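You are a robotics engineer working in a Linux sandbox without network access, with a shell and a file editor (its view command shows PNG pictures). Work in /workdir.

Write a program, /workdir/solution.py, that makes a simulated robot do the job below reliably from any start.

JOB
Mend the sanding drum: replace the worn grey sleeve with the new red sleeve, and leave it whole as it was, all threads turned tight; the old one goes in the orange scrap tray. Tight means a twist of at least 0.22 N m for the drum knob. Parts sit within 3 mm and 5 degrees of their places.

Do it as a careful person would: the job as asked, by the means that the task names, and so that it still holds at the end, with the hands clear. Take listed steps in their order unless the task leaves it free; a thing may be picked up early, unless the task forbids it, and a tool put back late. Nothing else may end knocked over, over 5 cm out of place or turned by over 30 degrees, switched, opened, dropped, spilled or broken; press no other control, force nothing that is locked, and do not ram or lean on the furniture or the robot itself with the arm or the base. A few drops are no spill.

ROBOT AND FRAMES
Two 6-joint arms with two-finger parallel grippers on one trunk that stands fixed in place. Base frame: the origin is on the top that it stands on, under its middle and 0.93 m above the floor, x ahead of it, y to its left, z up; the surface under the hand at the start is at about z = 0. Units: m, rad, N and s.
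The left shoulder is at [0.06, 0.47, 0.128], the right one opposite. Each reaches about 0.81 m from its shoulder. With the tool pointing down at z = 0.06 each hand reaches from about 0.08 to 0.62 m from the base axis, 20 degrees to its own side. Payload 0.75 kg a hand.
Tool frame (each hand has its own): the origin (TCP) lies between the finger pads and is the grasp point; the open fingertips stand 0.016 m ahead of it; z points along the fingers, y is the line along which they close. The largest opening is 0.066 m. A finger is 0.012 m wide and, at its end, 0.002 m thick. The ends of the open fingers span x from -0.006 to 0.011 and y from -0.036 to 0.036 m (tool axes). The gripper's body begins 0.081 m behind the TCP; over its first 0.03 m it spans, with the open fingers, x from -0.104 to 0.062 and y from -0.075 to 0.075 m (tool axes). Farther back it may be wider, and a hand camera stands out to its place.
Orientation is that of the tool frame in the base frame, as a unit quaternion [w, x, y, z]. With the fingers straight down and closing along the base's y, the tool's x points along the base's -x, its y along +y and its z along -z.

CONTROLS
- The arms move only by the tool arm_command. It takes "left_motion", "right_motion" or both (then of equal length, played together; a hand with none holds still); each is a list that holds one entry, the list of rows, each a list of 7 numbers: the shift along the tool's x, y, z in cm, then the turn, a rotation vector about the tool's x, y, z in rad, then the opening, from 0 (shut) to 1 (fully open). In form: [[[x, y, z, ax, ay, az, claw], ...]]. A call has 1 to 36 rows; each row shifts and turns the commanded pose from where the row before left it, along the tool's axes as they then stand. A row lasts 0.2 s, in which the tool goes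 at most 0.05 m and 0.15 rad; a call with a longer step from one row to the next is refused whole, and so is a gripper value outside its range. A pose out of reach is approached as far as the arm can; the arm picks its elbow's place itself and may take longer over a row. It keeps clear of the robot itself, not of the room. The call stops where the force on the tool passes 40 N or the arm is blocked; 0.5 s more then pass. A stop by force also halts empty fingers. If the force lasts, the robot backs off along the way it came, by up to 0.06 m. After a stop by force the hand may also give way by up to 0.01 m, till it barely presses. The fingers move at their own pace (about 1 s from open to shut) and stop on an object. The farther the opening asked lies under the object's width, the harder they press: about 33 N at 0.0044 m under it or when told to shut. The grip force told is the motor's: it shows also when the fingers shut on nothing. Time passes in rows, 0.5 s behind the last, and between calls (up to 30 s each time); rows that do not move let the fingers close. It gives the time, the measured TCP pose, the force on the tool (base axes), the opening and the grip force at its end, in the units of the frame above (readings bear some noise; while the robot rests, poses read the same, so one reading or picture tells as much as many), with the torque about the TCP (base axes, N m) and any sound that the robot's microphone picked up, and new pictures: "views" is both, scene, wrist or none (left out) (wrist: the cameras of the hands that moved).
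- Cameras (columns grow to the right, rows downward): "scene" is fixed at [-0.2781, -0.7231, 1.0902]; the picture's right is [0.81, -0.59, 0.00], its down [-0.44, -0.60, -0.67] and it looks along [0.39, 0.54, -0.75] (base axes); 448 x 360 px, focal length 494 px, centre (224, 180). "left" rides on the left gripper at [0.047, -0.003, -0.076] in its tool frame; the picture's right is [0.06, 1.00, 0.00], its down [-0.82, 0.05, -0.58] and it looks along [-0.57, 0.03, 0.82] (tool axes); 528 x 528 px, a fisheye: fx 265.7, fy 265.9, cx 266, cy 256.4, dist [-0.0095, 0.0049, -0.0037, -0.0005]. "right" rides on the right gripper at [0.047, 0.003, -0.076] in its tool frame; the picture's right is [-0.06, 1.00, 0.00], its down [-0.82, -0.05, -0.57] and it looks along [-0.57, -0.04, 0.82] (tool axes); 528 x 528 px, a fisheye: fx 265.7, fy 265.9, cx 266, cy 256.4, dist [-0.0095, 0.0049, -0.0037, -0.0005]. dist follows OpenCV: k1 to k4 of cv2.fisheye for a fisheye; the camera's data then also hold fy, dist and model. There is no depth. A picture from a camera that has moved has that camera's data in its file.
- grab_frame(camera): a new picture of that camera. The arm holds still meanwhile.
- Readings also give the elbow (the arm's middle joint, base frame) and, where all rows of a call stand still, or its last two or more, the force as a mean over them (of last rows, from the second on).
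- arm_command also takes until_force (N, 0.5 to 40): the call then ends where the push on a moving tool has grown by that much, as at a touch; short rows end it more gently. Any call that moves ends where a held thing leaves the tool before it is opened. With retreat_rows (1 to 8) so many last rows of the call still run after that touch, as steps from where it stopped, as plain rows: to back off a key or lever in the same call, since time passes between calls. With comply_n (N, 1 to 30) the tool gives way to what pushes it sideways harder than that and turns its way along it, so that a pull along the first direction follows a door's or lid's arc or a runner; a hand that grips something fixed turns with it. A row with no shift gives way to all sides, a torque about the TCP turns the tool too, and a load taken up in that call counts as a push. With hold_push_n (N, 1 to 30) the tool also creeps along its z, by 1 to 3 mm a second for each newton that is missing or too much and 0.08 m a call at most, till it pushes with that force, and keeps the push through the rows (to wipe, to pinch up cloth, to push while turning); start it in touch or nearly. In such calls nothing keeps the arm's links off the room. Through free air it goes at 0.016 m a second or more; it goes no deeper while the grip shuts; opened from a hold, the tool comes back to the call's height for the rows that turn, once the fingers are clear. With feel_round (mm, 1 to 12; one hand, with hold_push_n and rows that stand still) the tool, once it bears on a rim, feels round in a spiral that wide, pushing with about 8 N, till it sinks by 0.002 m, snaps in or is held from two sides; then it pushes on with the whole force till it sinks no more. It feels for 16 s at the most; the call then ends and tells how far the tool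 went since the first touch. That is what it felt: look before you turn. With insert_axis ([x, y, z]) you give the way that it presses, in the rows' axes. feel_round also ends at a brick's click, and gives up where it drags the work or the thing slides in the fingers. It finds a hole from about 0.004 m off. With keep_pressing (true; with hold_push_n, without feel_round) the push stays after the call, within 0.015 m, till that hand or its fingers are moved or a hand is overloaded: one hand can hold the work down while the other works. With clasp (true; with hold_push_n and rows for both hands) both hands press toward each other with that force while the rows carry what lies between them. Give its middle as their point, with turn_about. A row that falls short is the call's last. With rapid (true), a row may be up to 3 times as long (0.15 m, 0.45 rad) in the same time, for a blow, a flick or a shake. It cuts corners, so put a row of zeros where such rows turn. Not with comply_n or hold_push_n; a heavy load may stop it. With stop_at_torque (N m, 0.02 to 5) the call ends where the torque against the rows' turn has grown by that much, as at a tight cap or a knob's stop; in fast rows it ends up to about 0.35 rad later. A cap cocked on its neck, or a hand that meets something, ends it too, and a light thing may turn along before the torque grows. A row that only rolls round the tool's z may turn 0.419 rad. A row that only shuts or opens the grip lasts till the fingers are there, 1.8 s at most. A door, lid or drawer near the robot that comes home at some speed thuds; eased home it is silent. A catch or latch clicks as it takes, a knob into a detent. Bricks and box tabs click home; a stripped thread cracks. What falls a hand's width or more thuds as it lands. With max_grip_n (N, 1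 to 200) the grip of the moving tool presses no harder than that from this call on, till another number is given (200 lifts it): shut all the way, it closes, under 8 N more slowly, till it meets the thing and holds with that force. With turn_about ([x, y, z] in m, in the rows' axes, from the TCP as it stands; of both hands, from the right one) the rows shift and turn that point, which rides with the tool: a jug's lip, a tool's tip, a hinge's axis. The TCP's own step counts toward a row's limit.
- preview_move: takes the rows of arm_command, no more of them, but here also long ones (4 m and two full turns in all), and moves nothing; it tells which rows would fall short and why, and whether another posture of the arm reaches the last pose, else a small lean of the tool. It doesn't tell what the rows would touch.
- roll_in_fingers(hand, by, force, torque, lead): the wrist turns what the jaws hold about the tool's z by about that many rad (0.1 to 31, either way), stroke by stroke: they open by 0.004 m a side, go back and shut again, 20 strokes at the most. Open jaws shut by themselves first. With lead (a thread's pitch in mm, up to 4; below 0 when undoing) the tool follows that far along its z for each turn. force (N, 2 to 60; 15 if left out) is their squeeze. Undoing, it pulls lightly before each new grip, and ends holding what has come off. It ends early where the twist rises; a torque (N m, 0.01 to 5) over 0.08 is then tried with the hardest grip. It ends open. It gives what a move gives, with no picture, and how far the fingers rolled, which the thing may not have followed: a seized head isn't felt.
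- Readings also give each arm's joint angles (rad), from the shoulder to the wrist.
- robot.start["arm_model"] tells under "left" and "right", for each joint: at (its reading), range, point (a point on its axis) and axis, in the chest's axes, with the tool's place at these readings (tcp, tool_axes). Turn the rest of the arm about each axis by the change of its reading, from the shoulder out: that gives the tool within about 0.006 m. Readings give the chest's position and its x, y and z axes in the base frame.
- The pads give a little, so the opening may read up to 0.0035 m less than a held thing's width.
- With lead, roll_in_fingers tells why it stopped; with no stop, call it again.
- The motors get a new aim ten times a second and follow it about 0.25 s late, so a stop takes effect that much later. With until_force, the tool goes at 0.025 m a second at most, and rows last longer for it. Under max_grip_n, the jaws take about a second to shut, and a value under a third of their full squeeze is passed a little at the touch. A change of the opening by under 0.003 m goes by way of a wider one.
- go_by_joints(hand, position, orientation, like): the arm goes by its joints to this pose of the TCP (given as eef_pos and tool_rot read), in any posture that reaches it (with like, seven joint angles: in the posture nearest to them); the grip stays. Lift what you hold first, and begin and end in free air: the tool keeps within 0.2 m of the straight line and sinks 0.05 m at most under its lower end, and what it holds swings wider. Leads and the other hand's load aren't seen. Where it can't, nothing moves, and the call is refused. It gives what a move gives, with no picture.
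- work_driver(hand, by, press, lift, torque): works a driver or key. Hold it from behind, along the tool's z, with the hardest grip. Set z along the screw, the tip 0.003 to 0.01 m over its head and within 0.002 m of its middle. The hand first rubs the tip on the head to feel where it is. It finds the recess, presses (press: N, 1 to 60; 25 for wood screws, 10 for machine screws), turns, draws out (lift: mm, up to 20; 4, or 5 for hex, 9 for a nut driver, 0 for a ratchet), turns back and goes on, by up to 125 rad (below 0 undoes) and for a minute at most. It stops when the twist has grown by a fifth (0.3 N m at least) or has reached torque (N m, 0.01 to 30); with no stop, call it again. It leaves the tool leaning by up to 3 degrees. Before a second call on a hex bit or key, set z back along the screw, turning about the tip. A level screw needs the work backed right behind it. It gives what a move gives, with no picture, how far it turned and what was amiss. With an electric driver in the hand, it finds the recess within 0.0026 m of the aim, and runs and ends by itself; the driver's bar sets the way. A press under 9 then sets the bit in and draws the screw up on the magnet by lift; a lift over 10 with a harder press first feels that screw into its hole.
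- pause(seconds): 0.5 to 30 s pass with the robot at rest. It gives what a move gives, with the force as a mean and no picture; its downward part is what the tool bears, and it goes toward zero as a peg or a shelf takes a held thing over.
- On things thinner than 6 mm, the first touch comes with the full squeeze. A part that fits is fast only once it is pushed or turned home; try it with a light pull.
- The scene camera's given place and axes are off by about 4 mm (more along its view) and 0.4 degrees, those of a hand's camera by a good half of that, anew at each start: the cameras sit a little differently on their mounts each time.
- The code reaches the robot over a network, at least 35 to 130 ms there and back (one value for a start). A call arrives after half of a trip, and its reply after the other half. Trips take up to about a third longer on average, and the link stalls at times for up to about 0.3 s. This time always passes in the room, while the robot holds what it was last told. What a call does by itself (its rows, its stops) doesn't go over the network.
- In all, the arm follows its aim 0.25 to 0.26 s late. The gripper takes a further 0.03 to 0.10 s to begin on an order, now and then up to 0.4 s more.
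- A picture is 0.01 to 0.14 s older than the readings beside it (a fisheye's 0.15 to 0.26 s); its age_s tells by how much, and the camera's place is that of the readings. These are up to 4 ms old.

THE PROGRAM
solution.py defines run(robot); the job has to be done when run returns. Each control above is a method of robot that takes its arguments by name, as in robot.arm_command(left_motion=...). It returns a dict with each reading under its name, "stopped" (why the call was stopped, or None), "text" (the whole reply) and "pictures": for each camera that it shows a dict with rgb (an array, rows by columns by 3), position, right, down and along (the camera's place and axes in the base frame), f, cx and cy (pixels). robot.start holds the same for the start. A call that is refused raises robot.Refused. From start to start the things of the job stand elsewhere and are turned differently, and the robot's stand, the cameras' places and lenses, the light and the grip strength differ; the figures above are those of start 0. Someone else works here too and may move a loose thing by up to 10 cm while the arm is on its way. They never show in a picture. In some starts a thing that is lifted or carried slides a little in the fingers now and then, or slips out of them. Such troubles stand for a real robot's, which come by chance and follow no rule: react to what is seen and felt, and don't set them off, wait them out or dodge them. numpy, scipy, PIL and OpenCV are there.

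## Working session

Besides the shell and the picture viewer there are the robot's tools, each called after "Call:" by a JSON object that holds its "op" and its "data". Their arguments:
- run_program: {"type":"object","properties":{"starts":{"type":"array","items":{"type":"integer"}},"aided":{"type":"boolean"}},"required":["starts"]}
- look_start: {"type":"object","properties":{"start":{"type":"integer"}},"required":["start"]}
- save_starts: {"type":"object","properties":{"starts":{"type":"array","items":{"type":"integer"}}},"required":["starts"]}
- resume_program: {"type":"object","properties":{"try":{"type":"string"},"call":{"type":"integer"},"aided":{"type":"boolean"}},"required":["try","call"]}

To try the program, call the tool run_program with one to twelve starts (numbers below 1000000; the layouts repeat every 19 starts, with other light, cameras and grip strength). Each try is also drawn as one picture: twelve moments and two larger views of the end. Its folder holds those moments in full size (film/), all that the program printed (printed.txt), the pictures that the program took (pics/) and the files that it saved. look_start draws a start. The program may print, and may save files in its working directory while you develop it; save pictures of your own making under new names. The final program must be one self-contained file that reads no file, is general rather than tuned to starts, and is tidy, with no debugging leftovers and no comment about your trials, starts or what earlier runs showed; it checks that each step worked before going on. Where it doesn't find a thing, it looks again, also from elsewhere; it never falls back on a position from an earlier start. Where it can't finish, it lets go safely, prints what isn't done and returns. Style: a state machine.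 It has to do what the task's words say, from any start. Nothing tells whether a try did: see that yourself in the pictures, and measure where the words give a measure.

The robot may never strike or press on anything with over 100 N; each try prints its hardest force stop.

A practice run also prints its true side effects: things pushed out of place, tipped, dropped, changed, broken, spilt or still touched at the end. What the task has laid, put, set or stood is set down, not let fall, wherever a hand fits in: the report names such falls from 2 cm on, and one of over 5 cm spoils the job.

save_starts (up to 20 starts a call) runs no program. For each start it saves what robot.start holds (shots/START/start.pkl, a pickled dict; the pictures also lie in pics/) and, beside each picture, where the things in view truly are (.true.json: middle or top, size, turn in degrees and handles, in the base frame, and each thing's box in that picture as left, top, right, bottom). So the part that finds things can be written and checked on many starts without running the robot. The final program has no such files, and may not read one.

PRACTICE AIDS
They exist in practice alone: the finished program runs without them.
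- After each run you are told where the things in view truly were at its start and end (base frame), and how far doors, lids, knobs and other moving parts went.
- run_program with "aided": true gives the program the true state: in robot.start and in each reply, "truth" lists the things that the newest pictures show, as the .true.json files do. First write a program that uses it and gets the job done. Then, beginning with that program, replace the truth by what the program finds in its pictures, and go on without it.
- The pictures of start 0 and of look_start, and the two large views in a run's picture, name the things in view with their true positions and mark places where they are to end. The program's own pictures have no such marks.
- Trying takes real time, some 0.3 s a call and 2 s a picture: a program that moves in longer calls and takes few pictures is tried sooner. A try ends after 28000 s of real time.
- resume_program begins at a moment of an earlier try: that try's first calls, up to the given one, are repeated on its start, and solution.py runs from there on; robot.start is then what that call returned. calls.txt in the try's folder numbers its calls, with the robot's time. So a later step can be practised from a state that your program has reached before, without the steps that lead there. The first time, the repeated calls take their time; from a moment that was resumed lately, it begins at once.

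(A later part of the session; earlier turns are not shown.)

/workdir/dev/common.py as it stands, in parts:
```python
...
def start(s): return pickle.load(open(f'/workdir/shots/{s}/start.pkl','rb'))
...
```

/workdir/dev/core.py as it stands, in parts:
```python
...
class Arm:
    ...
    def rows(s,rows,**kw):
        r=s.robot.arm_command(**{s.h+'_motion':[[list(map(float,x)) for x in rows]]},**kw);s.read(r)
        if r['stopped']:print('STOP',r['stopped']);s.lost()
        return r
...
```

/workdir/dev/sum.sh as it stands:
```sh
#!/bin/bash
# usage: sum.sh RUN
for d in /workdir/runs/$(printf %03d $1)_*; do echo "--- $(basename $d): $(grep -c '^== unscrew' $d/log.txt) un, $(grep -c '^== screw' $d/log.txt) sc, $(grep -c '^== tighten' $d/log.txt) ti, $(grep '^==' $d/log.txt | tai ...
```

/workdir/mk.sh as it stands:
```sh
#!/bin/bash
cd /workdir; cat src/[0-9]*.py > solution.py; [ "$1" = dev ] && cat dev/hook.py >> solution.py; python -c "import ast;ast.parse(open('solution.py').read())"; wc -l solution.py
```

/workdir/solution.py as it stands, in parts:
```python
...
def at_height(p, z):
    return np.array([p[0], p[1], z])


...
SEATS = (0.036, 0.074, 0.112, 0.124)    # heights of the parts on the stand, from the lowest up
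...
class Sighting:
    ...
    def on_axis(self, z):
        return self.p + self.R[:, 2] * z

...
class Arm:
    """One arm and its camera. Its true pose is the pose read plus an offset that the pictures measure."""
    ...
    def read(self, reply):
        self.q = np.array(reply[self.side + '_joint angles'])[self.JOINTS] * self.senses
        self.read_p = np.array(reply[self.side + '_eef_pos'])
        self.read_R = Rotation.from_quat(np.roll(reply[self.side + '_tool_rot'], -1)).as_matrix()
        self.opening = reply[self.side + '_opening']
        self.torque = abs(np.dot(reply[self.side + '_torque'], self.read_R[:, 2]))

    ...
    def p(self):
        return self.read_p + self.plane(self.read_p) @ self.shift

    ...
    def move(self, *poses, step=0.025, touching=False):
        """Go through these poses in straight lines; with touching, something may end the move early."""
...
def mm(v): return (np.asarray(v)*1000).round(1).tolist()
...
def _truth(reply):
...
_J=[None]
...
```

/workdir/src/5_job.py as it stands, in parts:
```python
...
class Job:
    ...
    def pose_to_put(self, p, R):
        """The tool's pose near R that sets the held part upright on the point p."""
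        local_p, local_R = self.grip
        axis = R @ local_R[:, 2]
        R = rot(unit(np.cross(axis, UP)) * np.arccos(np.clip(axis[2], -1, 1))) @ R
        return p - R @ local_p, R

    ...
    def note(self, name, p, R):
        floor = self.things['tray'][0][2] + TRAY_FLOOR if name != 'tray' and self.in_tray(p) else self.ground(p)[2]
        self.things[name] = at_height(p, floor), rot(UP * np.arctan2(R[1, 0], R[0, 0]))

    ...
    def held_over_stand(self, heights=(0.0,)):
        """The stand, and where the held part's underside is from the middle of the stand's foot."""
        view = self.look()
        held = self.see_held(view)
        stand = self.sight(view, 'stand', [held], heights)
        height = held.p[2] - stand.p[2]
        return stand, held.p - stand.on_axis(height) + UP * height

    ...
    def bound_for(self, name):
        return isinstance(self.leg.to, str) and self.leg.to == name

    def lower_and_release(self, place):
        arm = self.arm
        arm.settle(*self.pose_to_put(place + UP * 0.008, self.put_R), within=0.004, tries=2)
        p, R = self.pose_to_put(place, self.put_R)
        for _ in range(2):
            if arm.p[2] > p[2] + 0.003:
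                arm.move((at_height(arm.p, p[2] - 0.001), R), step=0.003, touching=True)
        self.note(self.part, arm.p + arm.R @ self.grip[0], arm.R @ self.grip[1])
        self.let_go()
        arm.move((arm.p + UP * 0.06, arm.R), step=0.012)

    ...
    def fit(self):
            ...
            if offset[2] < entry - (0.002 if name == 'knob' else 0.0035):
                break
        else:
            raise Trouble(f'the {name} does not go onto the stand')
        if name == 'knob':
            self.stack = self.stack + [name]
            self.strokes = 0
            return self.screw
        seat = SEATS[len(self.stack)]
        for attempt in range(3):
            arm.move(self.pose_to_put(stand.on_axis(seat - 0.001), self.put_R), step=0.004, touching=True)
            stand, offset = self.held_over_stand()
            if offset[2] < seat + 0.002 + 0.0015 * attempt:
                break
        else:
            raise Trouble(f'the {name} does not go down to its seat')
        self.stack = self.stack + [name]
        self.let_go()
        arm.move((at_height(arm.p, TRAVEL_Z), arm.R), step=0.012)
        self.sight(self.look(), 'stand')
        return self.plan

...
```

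Call:
{"op": "run_program", "data": {"starts": [6,17,18,19,23,26,105,1003], "aided": true}}

```text
start 6: the program ran to its end; ended at 756 s after 448 calls; force stops 0; side effects: none; picture: runs/020_start6/film.png
truly, at the start (base frame, m): sanding drum stand middle [0.318, -0.123, 0.079], turned -45.0 degrees; new red sleeve middle [0.17, 0.162, 0.03], turned -125.0 degrees; yellow sleeve middle [0.318, -0.123, 0.104], turned -45.0 degrees; flange washer middle [0.318, -0.123, 0.129], turned -45.0 degrees; drum knob middle [0.318, -0.123, 0.146], turned -45.0 degrees; worn grey sleeve middle [0.318, -0.123, 0.066], turned -45.0 degrees; scrap top [0.213, -0.283, 0.015], turned -92.0 degrees; orange scrap tray middle [0.213, -0.283, 0.025], turned -92.0 degrees; sanding drum kit board middle [0.269, -0.065, 0.006], turned -92.0 degrees; spare bar lamp middle [0.128, 0.717, 0.011], turned -172.0 degrees
truly, at the end (base frame, m): sanding drum stand middle [0.319, -0.125, 0.079], turned -47.0 degrees; new red sleeve middle [0.319, -0.125, 0.066], turned -125.0 degrees; yellow sleeve middle [0.319, -0.125, 0.104], turned -43.0 degrees; flange washer middle [0.319, -0.125, 0.129], turned -42.0 degrees; drum knob middle [0.319, -0.125, 0.146], turned 154.0 degrees; worn grey sleeve middle [0.212, -0.283, 0.034], turned -37.0 degrees; scrap top [0.213, -0.283, 0.015], turned -92.0 degrees; orange scrap tray middle [0.213, -0.283, 0.025], turned -92.0 degrees; long cardboard box middle [0.34, -0.73, 0.1], turned -178.0 degrees; sanding drum kit board middle [0.269, -0.065, 0.006], turned -92.0 degrees
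Done: the drum has its new sleeve, the knob is tight and the worn sleeve is in the tray.

start 17: the program ran to its end; ended at 689 s after 412 calls; force stops 0; side effects: none; picture: runs/020_start17/film.png
truly, at the start (base frame, m): sanding drum stand middle [0.294, -0.045, 0.079], turned -44.0 degrees; new red sleeve middle [0.292, 0.13, 0.03], turned 103.0 degrees; yellow sleeve middle [0.294, -0.045, 0.104], turned -44.0 degrees; flange washer middle [0.294, -0.045, 0.129], turned -44.0 degrees; drum knob middle [0.294, -0.045, 0.146], turned -44.0 degrees; worn grey sleeve middle [0.294, -0.045, 0.066], turned -44.0 degrees; scrap top [0.285, -0.233, 0.015], turned -78.0 degrees; orange scrap tray middle [0.285, -0.233, 0.025], turned -78.0 degrees; sanding drum kit board middle [0.287, -0.007, 0.006], turned -78.0 degrees; sanding drum leaflet middle [0.68, -0.111, 0.133], turned -84.0 degrees
truly, at the end (base frame, m): sanding drum stand middle [0.297, -0.049, 0.079], turned -48.0 degrees; new red sleeve middle [0.297, -0.05, 0.066], turned 98.0 degrees; yellow sleeve middle [0.297, -0.05, 0.104], turned -81.0 degrees; flange washer middle [0.297, -0.05, 0.129], turned -37.0 degrees; drum knob middle [0.297, -0.049, 0.146], turned -142.0 degrees; worn grey sleeve middle [0.284, -0.233, 0.034], turned -37.0 degrees; scrap top [0.285, -0.233, 0.015], turned -78.0 degrees; orange scrap tray middle [0.285, -0.233, 0.025], turned -78.0 degrees; long cardboard box middle [0.39, -0.73, 0.1], turned -178.0 degrees
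Trouble in fetch: the yellow is not where it was
Done: the drum has its new sleeve, the knob is tight and the worn sleeve is in the tray.

start 18: the program ran to its end; ended at 749 s after 468 calls; force stops 0; side effects: none; picture: runs/020_start18/film.png
truly, at the start (base frame, m): sanding drum stand middle [0.174, -0.021, 0.079], turned -65.0 degrees; new red sleeve middle [0.216, 0.162, 0.03], turned -40.0 degrees; yellow sleeve middle [0.174, -0.021, 0.104], turned -65.0 degrees; flange washer middle [0.174, -0.021, 0.129], turned -65.0 degrees; drum knob middle [0.174, -0.021, 0.146], turned -65.0 degrees; worn grey sleeve middle [0.174, -0.021, 0.066], turned -65.0 degrees; scrap top [0.225, -0.27, 0.015], turned -84.0 degrees; orange scrap tray middle [0.225, -0.27, 0.025], turned -84.0 degrees; sanding drum kit board middle [0.25, -0.046, 0.006], turned -84.0 degrees; sanding drum leaflet middle [0.603, 0.036, 0.133], turned -90.0 degrees
truly, at the end (base frame, m): sanding drum stand middle [0.175, -0.019, 0.079], turned -65.0 degrees; new red sleeve middle [0.175, -0.019, 0.066], turned -39.0 degrees; yellow sleeve middle [0.176, -0.019, 0.104], turned -61.0 degrees; flange washer middle [0.175, -0.019, 0.129], turned -64.0 degrees; drum knob middle [0.175, -0.019, 0.146], turned -158.0 degrees; worn grey sleeve middle [0.223, -0.269, 0.034], turned -64.0 degrees; scrap top [0.225, -0.27, 0.015], turned -84.0 degrees; long cardboard box middle [0.29, -0.68, 0.1], turned -178.0 degrees; orange scrap tray middle [0.225, -0.27, 0.025], turned -84.0 degrees
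Done: the drum has its new sleeve, the knob is tight and the worn sleeve is in the tray.

start 19: the program ran to its end; ended at 813 s after 461 calls; force stops 0; side effects: none; picture: runs/020_start19/film.png
truly, at the start (base frame, m): sanding drum stand middle [0.276, -0.001, 0.079], turned -52.0 degrees; new red sleeve middle [0.129, 0.009, 0.03], turned 23.0 degrees; yellow sleeve middle [0.276, -0.001, 0.104], turned -52.0 degrees; flange washer middle [0.276, -0.001, 0.129], turned -52.0 degrees; drum knob middle [0.276, -0.001, 0.146], turned -52.0 degrees; worn grey sleeve middle [0.276, -0.001, 0.066], turned -52.0 degrees; scrap top [0.208, -0.199, 0.015], turned -86.0 degrees; sanding drum kit board middle [0.243, 0.024, 0.006], turned -86.0 degrees; orange scrap tray middle [0.208, -0.199, 0.025], turned -86.0 degrees; sanding drum leaflet middle [0.605, -0.107, 0.133], turned -92.0 degrees
truly, at the end (base frame, m): sanding drum stand middle [0.274, 0.003, 0.079], turned -54.0 degrees; new red sleeve middle [0.274, 0.003, 0.066], turned 34.0 degrees; yellow sleeve middle [0.274, 0.003, 0.104], turned -52.0 degrees; flange washer middle [0.274, 0.003, 0.129], turned -49.0 degrees; drum knob middle [0.274, 0.003, 0.146], turned 98.0 degrees; worn grey sleeve middle [0.206, -0.198, 0.034], turned -50.0 degrees; scrap top [0.207, -0.199, 0.015], turned -86.0 degrees; long cardboard box middle [0.29, -0.73, 0.1], turned -178.0 degrees; orange scrap tray middle [0.207, -0.199, 0.025], turned -86.0 degrees; spare bar lamp middle [0.078, 0.717, 0.011], turned -172.0 degrees
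Trouble in fetch: the red is not where it was
Trouble in fit: the red does not go down to its seat
Done: the drum has its new sleeve, the knob is tight and the worn sleeve is in the tray.

start 23: the program ran to its end; ended at 856 s after 517 calls; force stops 0; side effects: none; picture: runs/020_start23/film.png
truly, at the start (base frame, m): sanding drum stand middle [0.353, 0.065, 0.079], turned -94.0 degrees; new red sleeve middle [0.347, 0.196, 0.03], turned -123.0 degrees; yellow sleeve middle [0.353, 0.065, 0.104], turned -94.0 degrees; flange washer middle [0.353, 0.065, 0.129], turned -94.0 degrees; drum knob middle [0.353, 0.065, 0.146], turned -94.0 degrees; worn grey sleeve middle [0.353, 0.065, 0.066], turned -94.0 degrees; scrap top [0.289, -0.147, 0.015], turned -83.0 degrees; orange scrap tray middle [0.289, -0.147, 0.025], turned -83.0 degrees; sanding drum kit board middle [0.314, 0.077, 0.006], turned -83.0 degrees; sanding drum leaflet middle [0.654, 0.038, 0.133], turned -92.0 degrees
truly, at the end (base frame, m): sanding drum stand middle [0.348, 0.066, 0.079], turned -99.0 degrees; new red sleeve middle [0.348, 0.066, 0.066], turned 174.0 degrees; yellow sleeve middle [0.347, 0.066, 0.104], turned -96.0 degrees; flange washer middle [0.347, 0.066, 0.129], turned -94.0 degrees; drum knob middle [0.348, 0.066, 0.146], turned 106.0 degrees; worn grey sleeve middle [0.288, -0.145, 0.034], turned -93.0 degrees; scrap top [0.289, -0.147, 0.015], turned -83.0 degrees; long cardboard box middle [0.34, -0.68, 0.1], turned -178.0 degrees; orange scrap tray middle [0.289, -0.147, 0.025], turned -83.0 degrees; spare bar lamp middle [0.128, 0.767, 0.011], turned -172.0 degrees; sanding drum kit board middle [0.314, 0.078, 0.006], turned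 -83.0 degrees
Trouble in fetch: the red is not where it was
Trouble in fit: the yellow does not go down to its seat
Done: the drum has its new sleeve, the knob is tight and the worn sleeve is in the tray.

start 26: the program ran to its end; ended at 703 s after 424 calls; force stops 0; side effects: none; picture: runs/020_start26/film.png
truly, at the start (base frame, m): sanding drum stand middle [0.273, 0.013, 0.079], turned -81.0 degrees; new red sleeve middle [0.212, 0.158, 0.03], turned -149.0 degrees; yellow sleeve middle [0.273, 0.013, 0.104], turned -81.0 degrees; flange washer middle [0.273, 0.013, 0.129], turned -81.0 degrees; drum knob middle [0.273, 0.013, 0.146], turned -81.0 degrees; worn grey sleeve middle [0.273, 0.013, 0.066], turned -81.0 degrees; scrap top [0.264, -0.173, 0.015], turned -88.0 degrees; orange scrap tray middle [0.264, -0.173, 0.025], turned -88.0 degrees; sanding drum kit board middle [0.305, 0.049, 0.006], turned -88.0 degrees; sanding drum leaflet middle [0.614, -0.033, 0.133], turned -82.0 degrees
truly, at the end (base frame, m): sanding drum stand middle [0.276, 0.015, 0.079], turned -82.0 degrees; new red sleeve middle [0.275, 0.015, 0.066], turned -149.0 degrees; yellow sleeve middle [0.276, 0.015, 0.104], turned -80.0 degrees; flange washer middle [0.275, 0.015, 0.129], turned -66.0 degrees; drum knob middle [0.276, 0.015, 0.146], turned 153.0 degrees; worn grey sleeve middle [0.262, -0.171, 0.034], turned -80.0 degrees; scrap top [0.264, -0.173, 0.015], turned -88.0 degrees; long cardboard box middle [0.34, -0.68, 0.1], turned -178.0 degrees; orange scrap tray middle [0.264, -0.173, 0.025], turned -88.0 degrees; spare bar lamp middle [0.127, 0.767, 0.011], turned -172.0 degrees; end chest top drawer middle [0.114, -0.58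, -0.145], slid to 0.0 (shut 0.0, open 0.42)
truly, parts that move: end chest top drawer slides from 0 (shut) to 420 (open) mm: 0 at the start, 0 to 0 on the way, 0 at the end
Done: the drum has its new sleeve, the knob is tight and the worn sleeve is in the tray.

start 105: the program ran to its end; ended at 744 s after 457 calls; force stops 0; side effects: none; picture: runs/020_start105/film.png
truly, at the start (base frame, m): sanding drum stand middle [0.257, 0.017, 0.079], turned -87.0 degrees; new red sleeve middle [0.308, 0.153, 0.03], turned -76.0 degrees; yellow sleeve middle [0.257, 0.017, 0.104], turned -87.0 degrees; flange washer middle [0.257, 0.017, 0.129], turned -87.0 degrees; drum knob middle [0.257, 0.017, 0.146], turned -87.0 degrees; worn grey sleeve middle [0.257, 0.017, 0.066], turned -87.0 degrees; scrap top [0.283, -0.172, 0.015], turned -81.0 degrees; orange scrap tray middle [0.283, -0.172, 0.025], turned -81.0 degrees; sanding drum kit board middle [0.296, 0.053, 0.006], turned -81.0 degrees; sanding drum leaflet middle [0.645, 0.062, 0.133], turned -86.0 degrees
truly, at the end (base frame, m): sanding drum stand middle [0.257, 0.019, 0.079], turned -87.0 degrees; new red sleeve middle [0.257, 0.019, 0.066], turned -76.0 degrees; yellow sleeve middle [0.256, 0.019, 0.104], turned -84.0 degrees; flange washer middle [0.256, 0.019, 0.129], turned -79.0 degrees; drum knob middle [0.257, 0.019, 0.146], turned 38.0 degrees; worn grey sleeve middle [0.282, -0.172, 0.034], turned -78.0 degrees; scrap top [0.283, -0.172, 0.015], turned -81.0 degrees; long cardboard box middle [0.39, -0.68, 0.1], turned -178.0 degrees; orange scrap tray middle [0.283, -0.172, 0.025], turned -81.0 degrees; spare bar lamp middle [0.178, 0.767, 0.011], turned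 -172.0 degrees; end chest top drawer middle [0.164, -0.58, -0.145], slid to 0.0 (shut 0.0, open 0.42)
truly, parts that move: end chest top drawer slides from 0 (shut) to 420 (open) mm: 0 at the start, 0 to 0 on the way, 0 at the end
Done: the drum has its new sleeve, the knob is tight and the worn sleeve is in the tray.

start 1003: the program ran to its end; ended at 751 s after 447 calls; force stops 0; side effects: none; picture: runs/020_start1003/film.png
truly, at the start (base frame, m): sanding drum stand middle [0.283, 0.025, 0.079], turned -77.0 degrees; new red sleeve middle [0.322, 0.188, 0.03], turned -46.0 degrees; yellow sleeve middle [0.283, 0.025, 0.104], turned -77.0 degrees; flange washer middle [0.283, 0.025, 0.129], turned -77.0 degrees; drum knob middle [0.283, 0.025, 0.146], turned -77.0 degrees; worn grey sleeve middle [0.283, 0.025, 0.066], turned -77.0 degrees; scrap top [0.221, -0.171, 0.015], turned -94.0 degrees; orange scrap tray middle [0.221, -0.171, 0.025], turned -94.0 degrees; sanding drum kit board middle [0.286, 0.045, 0.006], turned -94.0 degrees; sanding drum leaflet middle [0.65, 0.01, 0.133], turned -79.0 degrees
truly, at the end (base frame, m): sanding drum stand middle [0.277, 0.028, 0.079], turned -87.0 degrees; new red sleeve middle [0.277, 0.028, 0.066], turned -54.0 degrees; yellow sleeve middle [0.277, 0.028, 0.104], turned -86.0 degrees; flange washer middle [0.277, 0.028, 0.129], turned -129.0 degrees; drum knob middle [0.277, 0.028, 0.146], turned 152.0 degrees; worn grey sleeve middle [0.224, -0.171, 0.034], turned -78.0 degrees; scrap top [0.221, -0.171, 0.015], turned -94.0 degrees; long cardboard box middle [0.39, -0.68, 0.1], turned -178.0 degrees; orange scrap tray middle [0.221, -0.171, 0.025], turned -94.0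 degrees; spare bar lamp middle [0.178, 0.767, 0.011], turned -172.0 degrees
Trouble in deliver: the left arm stopped: stopped in row 9 (left hand): the held thing left the tool; the commanded pose is now the measured one
Trouble in fetch: the washer is not where it was
Done: the drum has its new sleeve, the knob is tight and the worn sleeve is in the tray.
```

```bash
cd /workdir/dev; ./sum.sh 20 190 14 | grep -v "the torque grew"; for d in ../runs/020_*; do grep -A30 "^== tighten" $d/log.txt | grep "roll 0\." | awk '{printf "%s ",$6}'; echo; done
```

```text
--- 020_start1003: 8 un, 8 sc, 1 ti, == finish knob t=744 real=1198
37:## BREAK before [np.float64(0.15), np.float64(0.13), np.float64(0.16), np.float64(0.11), np.float64(0.13), np.float64(0.1), np.float64(0.12), np.float64(0.11), np.float64(0.07), np.float6
317:   STOP stopped in row 9 (left hand): the held thing left the tool; the commanded pose is now the measured one [2.7, -2.5, 1.7] 0.02
318:## Trouble in deliver: the left arm stopped: stopped in row 9 (left hand): the held thing left the tool; the commanded pose is now the measured one
335:   TRUTH washer [0.393, 0.14, 0.017] 0 -> [0.322, 0.118, 0.017] 0
338:## Trouble in fetch: the washer is not where it was
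548:## BREAK after [np.float64(0.44), np.float64(0.4), np.float64(0.44), np.float64(0.33), np.float64(0.3), np.float64(0.3), np.float64(0.3), np.float64(0.28), np.float64(0.2), np.float64(0.
551:## Done: the drum has its new sleeve, the knob is tight and the worn sleeve is in the tray.
--- 020_start105: 8 un, 8 sc, 1 ti, == finish knob t=739 real=1228
46:## BREAK before [np.float64(0.11), np.float64(0.11), np.float64(0.09), np.float64(0.13), np.float64(0.14), np.float64(0.12), np.float64(0.09), np.float64(0.11), np.float64(0.11), np.float
525:## BREAK after [np.float64(0.44), np.float64(0.4), np.float64(0.36), np.float64(0.35), np.float64(0.36), np.float64(0.29), np.float64(0.26), np.float64(0.26), np.float64(0.26), np.float6
528:## Done: the drum has its new sleeve, the knob is tight and the worn sleeve is in the tray.
--- 020_start17: 8 un, 8 sc, 1 ti, == finish knob t=685 real=1147
38:## BREAK before [np.float64(0.11), np.float64(0.18), np.float64(0.12), np.float64(0.14), np.float64(0.15), np.float64(0.11), np.float64(0.09), np.float64(0.09), np.float64(0.1), np.float6
265:   TRUTH yellow [0.409, -0.101, 0.03] 0 -> [0.365, -0.14, 0.03] 0
268:## Trouble in fetch: the yellow is not where it was
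520:## BREAK after [np.float64(0.52), np.float64(0.46), np.float64(0.4), np.float64(0.31), np.float64(0.37), np.float64(0.34), np.float64(0.28), np.float64(0.24), np.float64(0.3), np.float64
523:## Done: the drum has its new sleeve, the knob is tight and the worn sleeve is in the tray.
--- 020_start18: 8 un, 8 sc, 1 ti, == finish knob t=743 real=1216
37:## BREAK before [np.float64(0.14), np.float64(0.15), np.float64(0.1), np.float64(0.12), np.float64(0.13), np.float64(0.06), np.float64(0.13), np.float64(0.08), np.float64(0.08), np.float6
539:## BREAK after [np.float64(0.5), np.float64(0.39), np.float64(0.44), np.float64(0.39), np.float64(0.36), np.float64(0.24), np.float64(0.26), np.float64(0.26), np.float64(0.2), np.float64
542:## Done: the drum has its new sleeve, the knob is tight and the worn sleeve is in the tray.
--- 020_start19: 8 un, 8 sc, 1 ti, == finish knob t=807 real=1253
36:## BREAK before [np.float64(0.11), np.float64(0.12), np.float64(0.18), np.float64(0.12), np.float64(0.12), np.float64(0.07), np.float64(0.09), np.float64(0.07), np.float64(0.09), np.float
217:   TRUTH red [0.129, 0.009, 0.03] 0 -> [0.136, 0.099, 0.03] 0
220:## Trouble in fetch: the red is not where it was
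284:## Trouble in fit: the red does not go down to its seat
556:## BREAK after [np.float64(0.44), np.float64(0.37), np.float64(0.33), np.float64(0.3), np.float64(0.29), np.float64(0.26), np.float64(0.29), np.float64(0.25), np.float64(0.21), np.float6
559:## Done: the drum has its new sleeve, the knob is tight and the worn sleeve is in the tray.
--- 020_start23: 8 un, 8 sc, 1 ti, == finish knob t=850 real=1302
37:## BREAK before [np.float64(0.09), np.float64(0.11), np.float64(0.12), np.float64(0.12), np.float64(0.11), np.float64(0.13), np.float64(0.12), np.float64(0.11), np.float64(0.09), np.float
251:   TRUTH red [0.347, 0.196, 0.03] 0 -> [0.405, 0.151, 0.03] 0
254:## Trouble in fetch: the red is not where it was
343:## Trouble in fit: the yellow does not go down to its seat
601:## BREAK after [np.float64(0.42), np.float64(0.38), np.float64(0.34), np.float64(0.34), np.float64(0.33), np.float64(0.27), np.float64(0.28), np.float64(0.2), np.float64(0.22), np.float6
604:## Done: the drum has its new sleeve, the knob is tight and the worn sleeve is in the tray.
--- 020_start26: 8 un, 8 sc, 1 ti, == finish knob t=697 real=1172
38:## BREAK before [np.float64(0.11), np.float64(0.12), np.float64(0.12), np.float64(0.13), np.float64(0.14), np.float64(0.07), np.float64(0.07), np.float64(0.09), np.float64(0.09), np.float
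530:## BREAK after [np.float64(0.45), np.float64(0.4), np.float64(0.38), np.float64(0.26), np.float64(0.3), np.float64(0.29), np.float64(0.28), np.float64(0.28), np.float64(0.21), np.float64
533:## Done: the drum has its new sleeve, the knob is tight and the worn sleeve is in the tray.
--- 020_start6: 8 un, 8 sc, 1 ti, == finish knob t=752 real=1222
51:## BREAK before [np.float64(0.11), np.float64(0.13), np.float64(0.11), np.float64(0.12), np.float64(0.12), np.float64(0.13), np.float64(0.1), np.float64(0.12), np.float64(0.11), np.float6
540:## BREAK after [np.float64(0.43), np.float64(0.47), np.float64(0.44), np.float64(0.39), np.float64(0.31), np.float64(0.3), np.float64(0.29), np.float64(0.3), np.float64(0.29), np.float64
543:## Done: the drum has its new sleeve, the knob is tight and the worn sleeve is in the tray.
0.25 0.28 0.3 0.31 0.38 0.41 0.42 0.46 0.57 
0.34 0.36 0.43 0.41 0.51 0.55 
0.32 0.31 0.35 0.46 0.49 0.51 0.58 
0.28 0.3 0.34 0.38 0.49 0.52 0.55 0.62 
0.28 0.31 0.36 0.4 0.42 0.43 0.53 
0.28 0.35 0.38 0.36 0.42 0.46 0.35 0.54 
0.3 0.31 0.37 0.38 0.43 0.52 0.59 
0.33 0.34 0.37 0.47 0.45 0.52 0.62 
```

```bash
cd /workdir/runs && sed -n '302,342p' 020_start1003/log.txt | cut -c1-210; echo; sed -n '245,300p' 020_start19/log.txt | cut -c1-210 | grep -v "sight stand"; echo; sed -n '305,358p' 020_start23/log.txt | cut -c1-210 | grep -v "sight stand"
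```

```text
  [61] t419 l n 179 p [285.2, 30.0, 216.9] ax [0.5 0.3] yaw 0 off [-3.9, 2.7, 3.6] [-0.9 -0.8 -2.6] o 0.0656 F [-5.5, 12.6, -5.1] elb 0.826
      sight stand 0.84 {'blue': 0.82, 'black': 0.52} x1.00 [284.1, 31.0, 10.8] tilt 0 err [-0.4, 0.0, -0.7] T[0.281, 0.026, 0.079] -78.0 tilt 0
== plan yellow t=419 real=666
      leg washer left c0.0 lean 0.0 [0. 0.] stand
== fetch washer t=419 real=666
      jaws 0.042 0.0417 p [285.3, 29.6, 216.8]
  [62] t423 l n 165 p [396.5, 142.6, 212.7] ax [-0.7  0.3] yaw 0 off [-3.5, 3.3, 4.0] [-0.9 -0.8 -2.6] o 0.0417 F [5.7, -6.3, 1.6] elb 1.025
      sight washer 0.95 {'steel': 0.78} x1.00 [395.5, 143.0, 8.5] tilt 0 err [0.1, -1.0, -2.5] T[0.393, 0.138, 0.017] -73.0 tilt 0
  [63] t426 l n 24 p [398.8, 143.5, 48.4] ax [-0.3 -0.2] yaw 0 off [-3.5, 3.3, 4.0] [-0.9 -0.8 -2.6] o 0.0417 F [0.8, -1.3, 3.1] elb 1.449
      sight washer 0.92 {'steel': 0.76} x0.93 [394.7, 144.4, 12.2] tilt 0 err [-0.7, 0.5, 1.2] T[0.393, 0.138, 0.017] -73.0 tilt 0
      jaws 0 0.0235 p [396.6, 143.7, 33.8]
== lift washer t=433 real=685
  [64] t435 l n 32 p [396.7, 142.0, 50.2] ax [-0.4  0. ] yaw 0 off [-3.3, 2.9, 3.6] [-1.1 -0.8 -2.7] o 0.023 F [1.8, -1.2, -4.4] elb 1.442
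      held washer 0.88 {'steel': 0.6} x0.72 [394.7, 142.2, 29.0] tilt 0 err [-1.7, 0.2, 1.0] T[0.394, 0.136, 0.034] -69.0 tilt 0 in tool [1.9, 0.1, 21.2]
== deliver washer t=435 real=691
   STOP stopped in row 9 (left hand): the held thing left the tool; the commanded pose is now the measured one [2.7, -2.5, 1.7] 0.02
## Trouble in deliver: the left arm stopped: stopped in row 9 (left hand): the held thing left the tool; the commanded pose is now the measured one
== recover washer t=437 real=694
      jaws 0.042 0.0414 p [396.2, 142.3, 128.9]
== survey washer t=443 real=699
  [65] t445 l n 250 p [275.2, 202.8, 295.0] ax [1.  0.2] yaw 0 off [-4.6, 1.5, 3.5] [-0.6 -0.8 -2.7] o 0.0414 F [5.3, -6.2, 4.5] elb 1.375
      SEARCH stand 0.84 {'blue': 0.82} x1.00 [282.0, 30.9, 11.5] tilt 0 err [-2.2, -0.1, 0.0] T[0.281, 0.026, 0.079] -78.0 tilt 0
      on knob None rise None
      stack ['red', 'yellow']
      sight stand 0.76 {'blue': 0.83, 'black': 0.61, 'red': 0.73, 'yellow': 0.8} x1.00 [283.7, 30.6, 10.7] tilt 0 err [-0.8, -0.9, -0.8] T[0.281, 0.026, 0.079] -78.0 tilt 0
      sight knob 1.00 {'black': 0.56, 'brass': 0.32} x1.00 [235.8, 193.8, 10.7] tilt 0 err [-0.2, -0.2, -0.8] T[0.234, 0.189, 0.023] 120.0 tilt 0
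      SEARCH washer 0.85 {'steel': 0.9} x0.78 [395.4, 145.2, 10.4] tilt 0 err [0.0, -0.8, -0.6] T[0.393, 0.14, 0.017] -63.0 tilt 0
== plan washer t=445 real=705
      leg washer left c0.0 lean 0.0 [0. 0.] stand
== fetch washer t=445 real=705
      jaws 0.042 0.0414 p [274.5, 203.5, 294.9]
  [66] t451 l n 166 p [401.1, 144.6, 212.7] ax [-0.4 -0.1] yaw 0 off [-3.7, 2.5, 4.1] [-0.8 -0.8 -2.6] o 0.0414 F [-9.0, 7.4, -5.6] elb 1.021
      sight washer 0.95 {'steel': 0.81} x1.00 [394.9, 145.1, 8.5] tilt 0 err [-0.5, -0.9, -2.5] T[0.393, 0.14, 0.017] -63.0 tilt 0
   TRUTH washer [0.393, 0.14, 0.017] 0 -> [0.322, 0.118, 0.017] 0
  [67] t454 l n 26 p [397.0, 144.5, 50.9] ax [ 0.1 -0.4] yaw 0 off [-2.8, 2.2, 3.9] [-1.  -1.1 -2.6] o 0.0414 F [1.6, -0.4, 3.6] elb 1.459
      sight washer None
## Trouble in fetch: the washer is not where it was
== recover washer t=454 real=714
      jaws 0.042 0.0414 p [397.0, 144.7, 50.4]
== survey washer t=461 real=719
  [68] t463 l n 239 p [276.2, 201.0, 289.8] ax [-0.   0.6] yaw 0 off [-3.5, 1.9, 3.5] [-0.8 -0.7 -2.6] o 0.0414 F [5.6, -6.1, 3.8] elb 1.381

      sight yellow 0.81 {'yellow': 0.88, 'tan': 0.76} x1.00 [171.8, 196.9, 10.5] tilt 0 err [-0.4, 0.4, -0.5] T[0.172, 0.199, 0.03] -51.0 tilt 0
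      sight red 0.75 {'tan': 0.75} x1.00 [135.6, 96.0, 9.8] tilt 0 err [0.2, -0.7, -1.2] T[0.136, 0.099, 0.03] 28.0 tilt 0
  [47] t404 l n 140 p [135.2, 95.9, 71.2] ax [-0.4  0.4] yaw -16 off [7.5, -0.9, -0.1] [ 2.  -0.5 -6.2] o 0.0658 F [-0.1, -1.7, 2.5] elb 1.881
      sight red 0.94 {'red': 0.7, 'tan': 0.8} x1.00 [135.7, 94.6, 10.3] tilt 0 err [0.4, -2.2, -0.7] T[0.136, 0.099, 0.03] 28.0 tilt 0
      jaws 0 0.0501 p [137.0, 94.8, 49.4]
== lift red t=411 real=590
  [48] t413 l n 111 p [137.3, 95.1, 63.3] ax [-0.4  0.8] yaw -15 off [7.6, -0.9, -0.1] [ 2.  -0.5 -6.3] o 0.0501 F [-0.5, -0.5, -4.2] elb 1.883
      held red 0.96 {'red': 0.67, 'tan': 0.85} x0.82 [136.3, 95.8, 24.6] tilt 1 err [-0.0, -2.1, -0.4] T[0.137, 0.1, 0.044] 27.0 tilt 1 in tool [0.8, 0.0, 38.7]
== deliver red t=413 real=595
  [49] t421 l n 102 p [272.6, -3.9, 215.1] ax [-0.5  0.3] yaw 1 off [6.2, -3.5, 0.4] [ 2.2 -0.5 -4.5] o 0.0501 F [-5.6, 12.2, -7.3] elb 0.649
      held red 0.97 {'red': 0.65, 'tan': 0.77} x0.82 [271.5, -3.7, 176.4] tilt 0 err [1.2, 0.7, 0.4] T[0.272, -0.001, 0.195] 44.0 tilt 0 in tool [0.8, 0.0, 38.7]
      sight washer 0.86 {'steel': 0.6} x1.00 [334.1, -194.3, 11.8] tilt 0 err [1.4, 0.7, 0.8] T[0.336, -0.191, 0.017] -49.0 tilt 0
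== fit red t=421 real=604
  [50] t425 l n 63 p [276.4, -4.5, 166.0] ax [-0.1  0.2] yaw 0 off [6.6, -3.5, -0.3] [ 2.4 -0.4 -5. ] o 0.0501 F [2.4, -4.0, -1.4] elb 0.895
      held red 0.94 {'red': 0.66, 'tan': 0.78} x0.82 [275.5, -4.3, 127.3] tilt 0 err [0.1, 0.1, -0.7] T[0.277, -0.001, 0.147] 42.0 tilt 0 in tool [0.8, 0.1, 38.7]
      offset [1.7, -0.6, 116.0]
  [51] t428 l n 60 p [275.0, -3.3, 165.5] ax [-0.2 -0.3] yaw 0 off [6.3, -3.8, 0.1] [ 2.4 -0.4 -5. ] o 0.0501 F [5.5, -11.6, 2.0] elb 0.927
      held red 0.95 {'red': 0.67, 'tan': 0.79} x0.82 [274.0, -3.5, 126.8] tilt 0 err [-0.4, -0.9, -0.2] T[0.276, 0.001, 0.146] 43.0 tilt 0 in tool [0.8, 0.1, 38.7]
      offset [0.2, 0.1, 115.9]
  [52] t431 l n 54 p [276.9, -3.3, 157.5] ax [-0.1 -0.1] yaw 0 off [6.8, -3.1, 0.1] [ 2.4 -0.3 -5. ] o 0.0501 F [2.8, -5.5, 2.7] elb 0.955
      held red 0.96 {'red': 0.68, 'tan': 0.73} x0.82 [276.1, -3.4, 118.8] tilt 0 err [1.6, -0.8, 0.8] T[0.276, 0.001, 0.137] 43.0 tilt 0 in tool [0.8, -0.0, 38.7]
      offset [1.6, 0.7, 107.6]
  [53] t436 l n 2 p [276.7, -4.2, 91.9] ax [ 0.1 -0.2] yaw 0 off [6.8, -3.1, 0.1] [ 2.4 -0.3 -5. ] o 0.0501 F [-0.8, 1.7, 1.5] elb 1.138
      held red 1.00 {'red': 0.68} x0.37 [276.1, -4.3, 52.9] tilt 1 err [1.5, -0.7, -0.1] T[0.276, 0.0, 0.072] 42.0 tilt 0 in tool [0.7, 0.1, 39.0]
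      offset [1.2, -0.2, 42.2]
  [54] t438 l n 3 p [276.8, -4.5, 91.5] ax [ 0.1 -0.3] yaw 0 off [6.8, -3.1, 0.1] [ 2.4 -0.3 -5. ] o 0.0501 F [1.0, -0.1, 2.6] elb 1.138
      held red 0.99 {'red': 0.69} x0.37 [276.2, -4.6, 52.5] tilt 1 err [1.6, -1.0, -0.5] T[0.276, 0.0, 0.072] 42.0 tilt 0 in tool [0.7, 0.1, 39.0]
      offset [1.2, -0.5, 41.7]
  [55] t440 l n 2 p [276.5, -4.3, 91.0] ax [-0.  -0.1] yaw 0 off [6.8, -3.1, 0.1] [ 2.4 -0.3 -5. ] o 0.0501 F [0.4, 0.2, 1.6] elb 1.138
      held red 0.97 {'red': 0.68} x0.37 [275.8, -4.3, 52.2] tilt 0 err [1.3, -0.7, 0.2] T[0.276, 0.0, 0.071] 42.0 tilt 0 in tool [0.7, 0.1, 38.8]
      offset [0.8, -0.0, 41.5]
## Trouble in fit: the red does not go down to its seat
== recover red t=440 real=635
  [56] t445 l n 113 p [274.9, -3.4, 222.7] ax [ 0.1 -1.1] yaw 0 off [6.0, -3.4, 0.6] [ 2.3 -0.4 -4.5] o 0.0501 F [-5.9, 12.2, -6.2] elb 0.653
      held red 0.96 {'red': 0.65, 'tan': 0.77} x0.82 [274.2, -4.2, 184.1] tilt 1 err [0.7, 0.7, 1.0] T[0.275, -0.001, 0.202] 43.0 tilt 1 in tool [0.8, 0.0, 38.6]
== survey red t=445 real=643
  [57] t449 l n 242 p [234.8, 174.0, 293.8] ax [ 0.4 -0.7] yaw 0 off [5.3, -1.0, 1.3] [ 2.3 -0.4 -4.7] o 0.0499 F [3.6, -5.9, 3.0] elb 1.419
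      held red 0.96 {'red': 0.7, 'tan': 0.79} x0.82 [234.3, 173.6, 255.0] tilt 1 err [0.1, 1.0, 1.0] T[0.234, 0.176, 0.273] 36.0 tilt 1 in tool [0.7, 0.1, 38.8]
      sight tray 0.95 {'orange': 0.59, 'not orange': 0.55} x0.73 [205.3, -201.8, 11.3] tilt 0 err [1.7, 0.1, 0.3] T[0.207, -0.199, 0.025] -86.0 tilt 0
      sight grey 0.87 {'warm tan': 0.74, 'shaded orange': 0.85} x0.83 [204.3, -201.9, 15.6] tilt 0 err [1.7, -1.1, 0.6] T[0.206, -0.198, 0.034] -50.0 tilt 0
      sight yellow 0.81 {'tan': 0.43} x1.00 [171.2, 197.3, 10.0] tilt 0 err [-1.0, 0.8, -1.0] T[0.172, 0.199, 0.03] -51.0 tilt 0
      sight washer 0.83 {'steel': 0.31} x1.00 [334.8, -195.0, 11.7] tilt 0 err [2.1, 0.1, 0.7] T[0.336, -0.191, 0.017] -49.0 tilt 0
== plan red t=449 real=651
      leg red left c0.0 lean 0.0 [0. 0.] stand
== deliver red t=449 real=651
  [58] t455 l n 88 p [273.2, -2.5, 211.2] ax [-0.8  0.5] yaw 0 off [4.4, -1.6, 0.8] [ 2.  -0.7 -4.5] o 0.0496 F [-6.2, 12.3, -6.8] elb 0.649
      held red 0.98 {'red': 0.67, 'tan': 0.79} x0.81 [271.8, -2.1, 172.5] tilt 1 err [1.6, 2.2, 0.5] T[0.272, -0.001, 0.191] 36.0 tilt 1 in tool [0.8, 0.1, 38.7]

== fetch yellow t=473 real=678
      jaws 0.066 0.0661 p [353.5, 63.0, 212.7]
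  [61] t478 l n 231 p [167.5, 240.6, 216.3] ax [ 0.7 -0.1] yaw -1 off [1.1, -0.8, -0.7] [2.4 0.8 1.7] o 0.0661 F [2.6, -5.8, 1.9] elb 1.979
      sight yellow 0.77 {'tan': 0.69} x1.00 [168.2, 238.1, 10.1] tilt 0 err [-0.5, -0.5, -0.9] T[0.172, 0.242, 0.03] -92.0 tilt 0
      sight washer 0.92 {'steel': 0.85} x1.00 [324.3, 299.9, 9.3] tilt 0 err [1.4, 1.4, -1.7] T[0.327, 0.3, 0.017] -93.0 tilt 0
      sight knob 0.99 {'black': 0.82, 'brass': 0.53} x1.00 [252.2, 210.1, 9.8] tilt 0 err [0.2, -0.6, -1.7] T[0.255, 0.213, 0.023] 58.0 tilt 0
  [62] t481 l n 155 p [170.2, 238.9, 73.7] ax [-0.2 -0.4] yaw -1 off [-0.0, 0.2, -1.0] [1.9 0.9 0.8] o 0.0661 F [-0.5, 0.1, 3.8] elb 2.334
      sight yellow 0.93 {'yellow': 0.72, 'tan': 0.79} x1.00 [168.4, 238.7, 9.9] tilt 0 err [-0.2, 0.1, -1.1] T[0.172, 0.242, 0.03] -92.0 tilt 0
      jaws 0 0.0503 p [170.4, 239.3, 48.6]
== lift yellow t=486 real=695
  [63] t488 l n 139 p [170.6, 237.9, 67.6] ax [-0.  -0.2] yaw 0 off [-0.3, 0.2, -1.6] [1.9 0.9 0.7] o 0.0503 F [-0.6, -0.3, -5.1] elb 2.337
      held yellow 0.97 {'yellow': 0.72, 'tan': 0.82} x0.82 [168.8, 238.0, 29.4] tilt 0 err [-0.8, 0.3, -1.6] T[0.173, 0.241, 0.05] -93.0 tilt 0 in tool [1.8, 0.2, 38.2]
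== deliver yellow t=488 real=699
  [64] t498 l n 105 p [358.3, 63.7, 211.7] ax [-0.5  0.1] yaw 1 off [0.7, 2.3, -0.1] [2.1 0.9 2.2] o 0.0503 F [-8.1, 9.9, -5.9] elb 0.822
      held yellow 0.96 {'yellow': 0.75, 'tan': 0.73} x0.82 [356.1, 63.9, 173.6] tilt 1 err [0.5, 0.8, 0.6] T[0.357, 0.064, 0.192] -91.0 tilt 1 in tool [1.9, 0.2, 38.1]
      sight knob 0.93 {'black': 0.64, 'brass': 0.48} x1.00 [251.6, 210.8, 10.5] tilt 0 err [-0.3, 0.1, -1.0] T[0.255, 0.213, 0.023] 58.0 tilt 0
== fit yellow t=498 real=710
  [65] t502 l n 58 p [353.8, 64.5, 164.7] ax [-0.1 -0.1] yaw 0 off [0.9, 2.5, -0.3] [2.2 0.9 1.9] o 0.0503 F [8.0, -10.0, 2.3] elb 1.058
      held yellow 0.99 {'yellow': 0.76, 'tan': 0.76} x0.83 [352.0, 64.6, 126.6] tilt 0 err [1.2, 0.7, 0.6] T[0.352, 0.065, 0.145] -92.0 tilt 0 in tool [1.8, 0.2, 38.2]
      offset [-0.0, 0.6, 116.0]
  [66] t504 l n 50 p [352.8, 64.4, 153.3] ax [ 0.3 -0.3] yaw 0 off [0.8, 2.0, -0.4] [2.3 0.9 1.7] o 0.0503 F [8.5, -10.7, 3.2] elb 1.107
      held yellow 0.98 {'yellow': 0.77, 'tan': 0.67} x0.69 [351.2, 64.4, 115.3] tilt 0 err [1.2, 0.5, 0.3] T[0.351, 0.065, 0.134] -93.0 tilt 0 in tool [1.8, 0.2, 38.1]
      offset [-0.9, 0.5, 105.3]
  [67] t508 l n 35 p [352.9, 63.6, 126.1] ax [ 0.4 -0.8] yaw -1 off [0.9, 1.7, -0.2] [2.2 0.9 1.6] o 0.0503 F [0.7, -2.8, 2.6] elb 1.192
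      held yellow 0.84 {'yellow': 0.78, 'tan': 0.3} x0.66 [351.5, 63.2, 87.7] tilt 1 err [0.5, -0.5, 0.7] T[0.352, 0.065, 0.106] -93.0 tilt 1 in tool [1.7, 0.2, 38.3]
      offset [-0.2, -0.1, 77.2]
  [68] t510 l n 35 p [353.8, 63.4, 127.3] ax [ 0.4 -0.9] yaw 0 off [1.0, 2.0, -0.1] [2.2 1.  1.6] o 0.0503 F [-5.1, 7.5, -1.6] elb 1.189
      held yellow 0.87 {'yellow': 0.78, 'tan': 0.5} x0.65 [352.3, 63.0, 89.0] tilt 1 err [0.3, 0.3, 0.0] T[0.353, 0.064, 0.108] -93.0 tilt 1 in tool [1.8, 0.2, 38.3]
      offset [0.6, -0.6, 78.3]
  [69] t512 l n 35 p [353.9, 63.4, 130.0] ax [ 0.4 -0.8] yaw 0 off [0.9, 1.8, -0.2] [2.1 1.  1.7] o 0.0503 F [-7.3, 8.7, -3.6] elb 1.178
      held yellow 0.90 {'yellow': 0.78, 'tan': 0.51} x0.65 [352.3, 63.0, 91.7] tilt 1 err [0.4, 0.3, 0.7] T[0.353, 0.064, 0.11] -93.0 tilt 1 in tool [1.8, 0.2, 38.2]
      offset [1.1, -0.6, 80.4]
## Trouble in fit: the yellow does not go down to its seat
== recover yellow t=512 real=736
  [70] t516 l n 108 p [353.3, 64.1, 220.7] ax [ 1.  -1.8] yaw 0 off [0.7, 1.7, -0.4] [2.2 0.7 2.1] o 0.0503 F [-6.5, 9.7, -5.9] elb 0.878
      held yellow 0.98 {'yellow': 0.76, 'tan': 0.72} x0.82 [352.2, 63.1, 182.6] tilt 2 err [1.0, 0.8, 0.6] T[0.352, 0.064, 0.201] -92.0 tilt 2 in tool [1.8, 0.2, 38.2]
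== survey yellow t=516 real=742
  [71] t521 l n 204 p [298.3, 225.5, 291.8] ax [ 0.  -0.2] yaw 0 off [-1.1, -1.4, 1.1] [2.3 0.6 2.1] o 0.0503 F [5.3, -6.7, 3.7] elb 1.415
      held yellow 0.92 {'yellow': 0.77, 'tan': 0.74} x0.83 [296.6, 225.5, 253.6] tilt 0 err [-1.3, 0.3, 1.6] T[0.301, 0.227, 0.271] -92.0 tilt 0 in tool [1.7, 0.2, 38.2]
      sight tray 0.95 {'orange': 0.52, 'not orange': 0.55} x0.82 [293.0, -149.6, 9.4] tilt 0 err [2.6, -0.7, -1.6] T[0.289, -0.147, 0.025] -83.0 tilt 0
      sight grey 0.89 {'warm tan': 0.72, 'shaded orange': 0.85} x1.00 [291.1, -147.2, 16.2] tilt 0 err [1.7, -0.4, 1.2] T[0.288, -0.145, 0.034] -93.0 tilt 0
      sight washer 0.93 {'steel': 0.72} x0.86 [322.3, 299.3, 9.9] tilt 0 err [-0.7, 0.8, -1.1] T[0.327, 0.3, 0.017] -93.0 tilt 0
      sight knob 0.96 {'black': 0.55, 'brass': 0.27} x1.00 [251.6, 210.1, 11.1] tilt 0 err [-0.3, -0.6, -0.4] T[0.255, 0.213, 0.023] 58.0 tilt 0
== plan yellow t=521 real=749
      leg yellow left c0.0 lean 0.0 [0. 0.] stand
== deliver yellow t=521 real=749
  [72] t526 l n 110 p [358.4, 62.7, 215.2] ax [-0.1  0.3] yaw 0 off [2.2, 1.6, -0.1] [2.2 0.9 2.2] o 0.0503 F [-7.9, 11.3, -6.9] elb 0.813
```

```bash
cd /workdir && python - <<'E'
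def sub(f,a,b,n=1):
    s=open(f).read();assert s.count(a)>=1,(f,a);open(f,'w').write(s.replace(a,b) if n==0 else s.replace(a,b,n))
J='src/5_job.py'
sub(J,"""        seat = SEATS[len(self.stack)]
        for attempt in range(3):
            arm.move(self.pose_to_put(stand.on_axis(seat - 0.001), self.put_R), step=0.004, touching=True)
            stand, offset = self.held_over_stand()
            if offset[2] < seat + 0.002 + 0.0015 * attempt:
                break
""","""        seat, beyond = SEATS[len(self.stack)], 0.001
        for allowed in (0.003, 0.0045, 0.006):
            arm.move(self.pose_to_put(stand.on_axis(seat - beyond), self.put_R), step=0.004, touching=True)
            stand, offset = self.held_over_stand()
            if offset[2] < seat + allowed:
                break
            beyond = min(beyond + offset[2] - seat, 0.008)
""")
sub(J,"""        for _ in range(2):
            if arm.p[2] > p[2] + 0.003:
                arm.move((at_height(arm.p, p[2] - 0.001), R), step=0.003, touching=True)
""","""        for beyond in (0.001, 0.004):
            if arm.p[2] > p[2] + 0.003:
                arm.move((at_height(arm.p, p[2] - beyond), R), step=0.003, touching=True)
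""")
E
cat > dev/drop.py <<'E'

# ---- drop test
_send=Arm.send;_dropped=set();_rng=[None]
def send(self,rows,**o):
    J=_J[0]
    if _rng[0] is None:_rng[0]=np.random.default_rng(int(abs(J.robot.start['left_eef_pos'][0]*1e4)+abs(J.robot.start['right_eef_pos'][1]*1e6)))
    key=(J.part,J.leg and J.bound_for('stand')) if J else None
    if J and getattr(J,'tag','')=='deliver' and J.grip and self is J.arm and len(rows)>8 and key not in _dropped:
        _dropped.add(key)
        if _rng[0].random()<DROP:
            k=int(_rng[0].integers(1,len(rows)-2));a=max(0,k-3)
            if a:_send(self,rows[:a])
            m=[[*map(float,r),0. if i+a<k else 1.] for i,r in enumerate(rows[a:k+3])]
            self.read(self.robot.arm_command(**{self.side+'_motion':[m]}));self.aim=self.q
            _send(self,[np.zeros(6)]*8);note('## DROP',J.part,k,len(rows),mm(self.p));J.grip0=J.grip
            r=self.robot.grab_frame(camera='scene');g=J.grip;J.grip=None;_truth(r);J.grip=g
            t=_T[J.part];note('## LANDED',t['centre'],t['tilt'],'stand',_T['stand']['centre'])
            return 'the held thing left the tool'
    return _send(self,rows,**o)
Arm.send=send
DROP=1.0
E
./mk.sh dev; cat dev/drop.py >> solution.py
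```

```text
1587 solution.py
```

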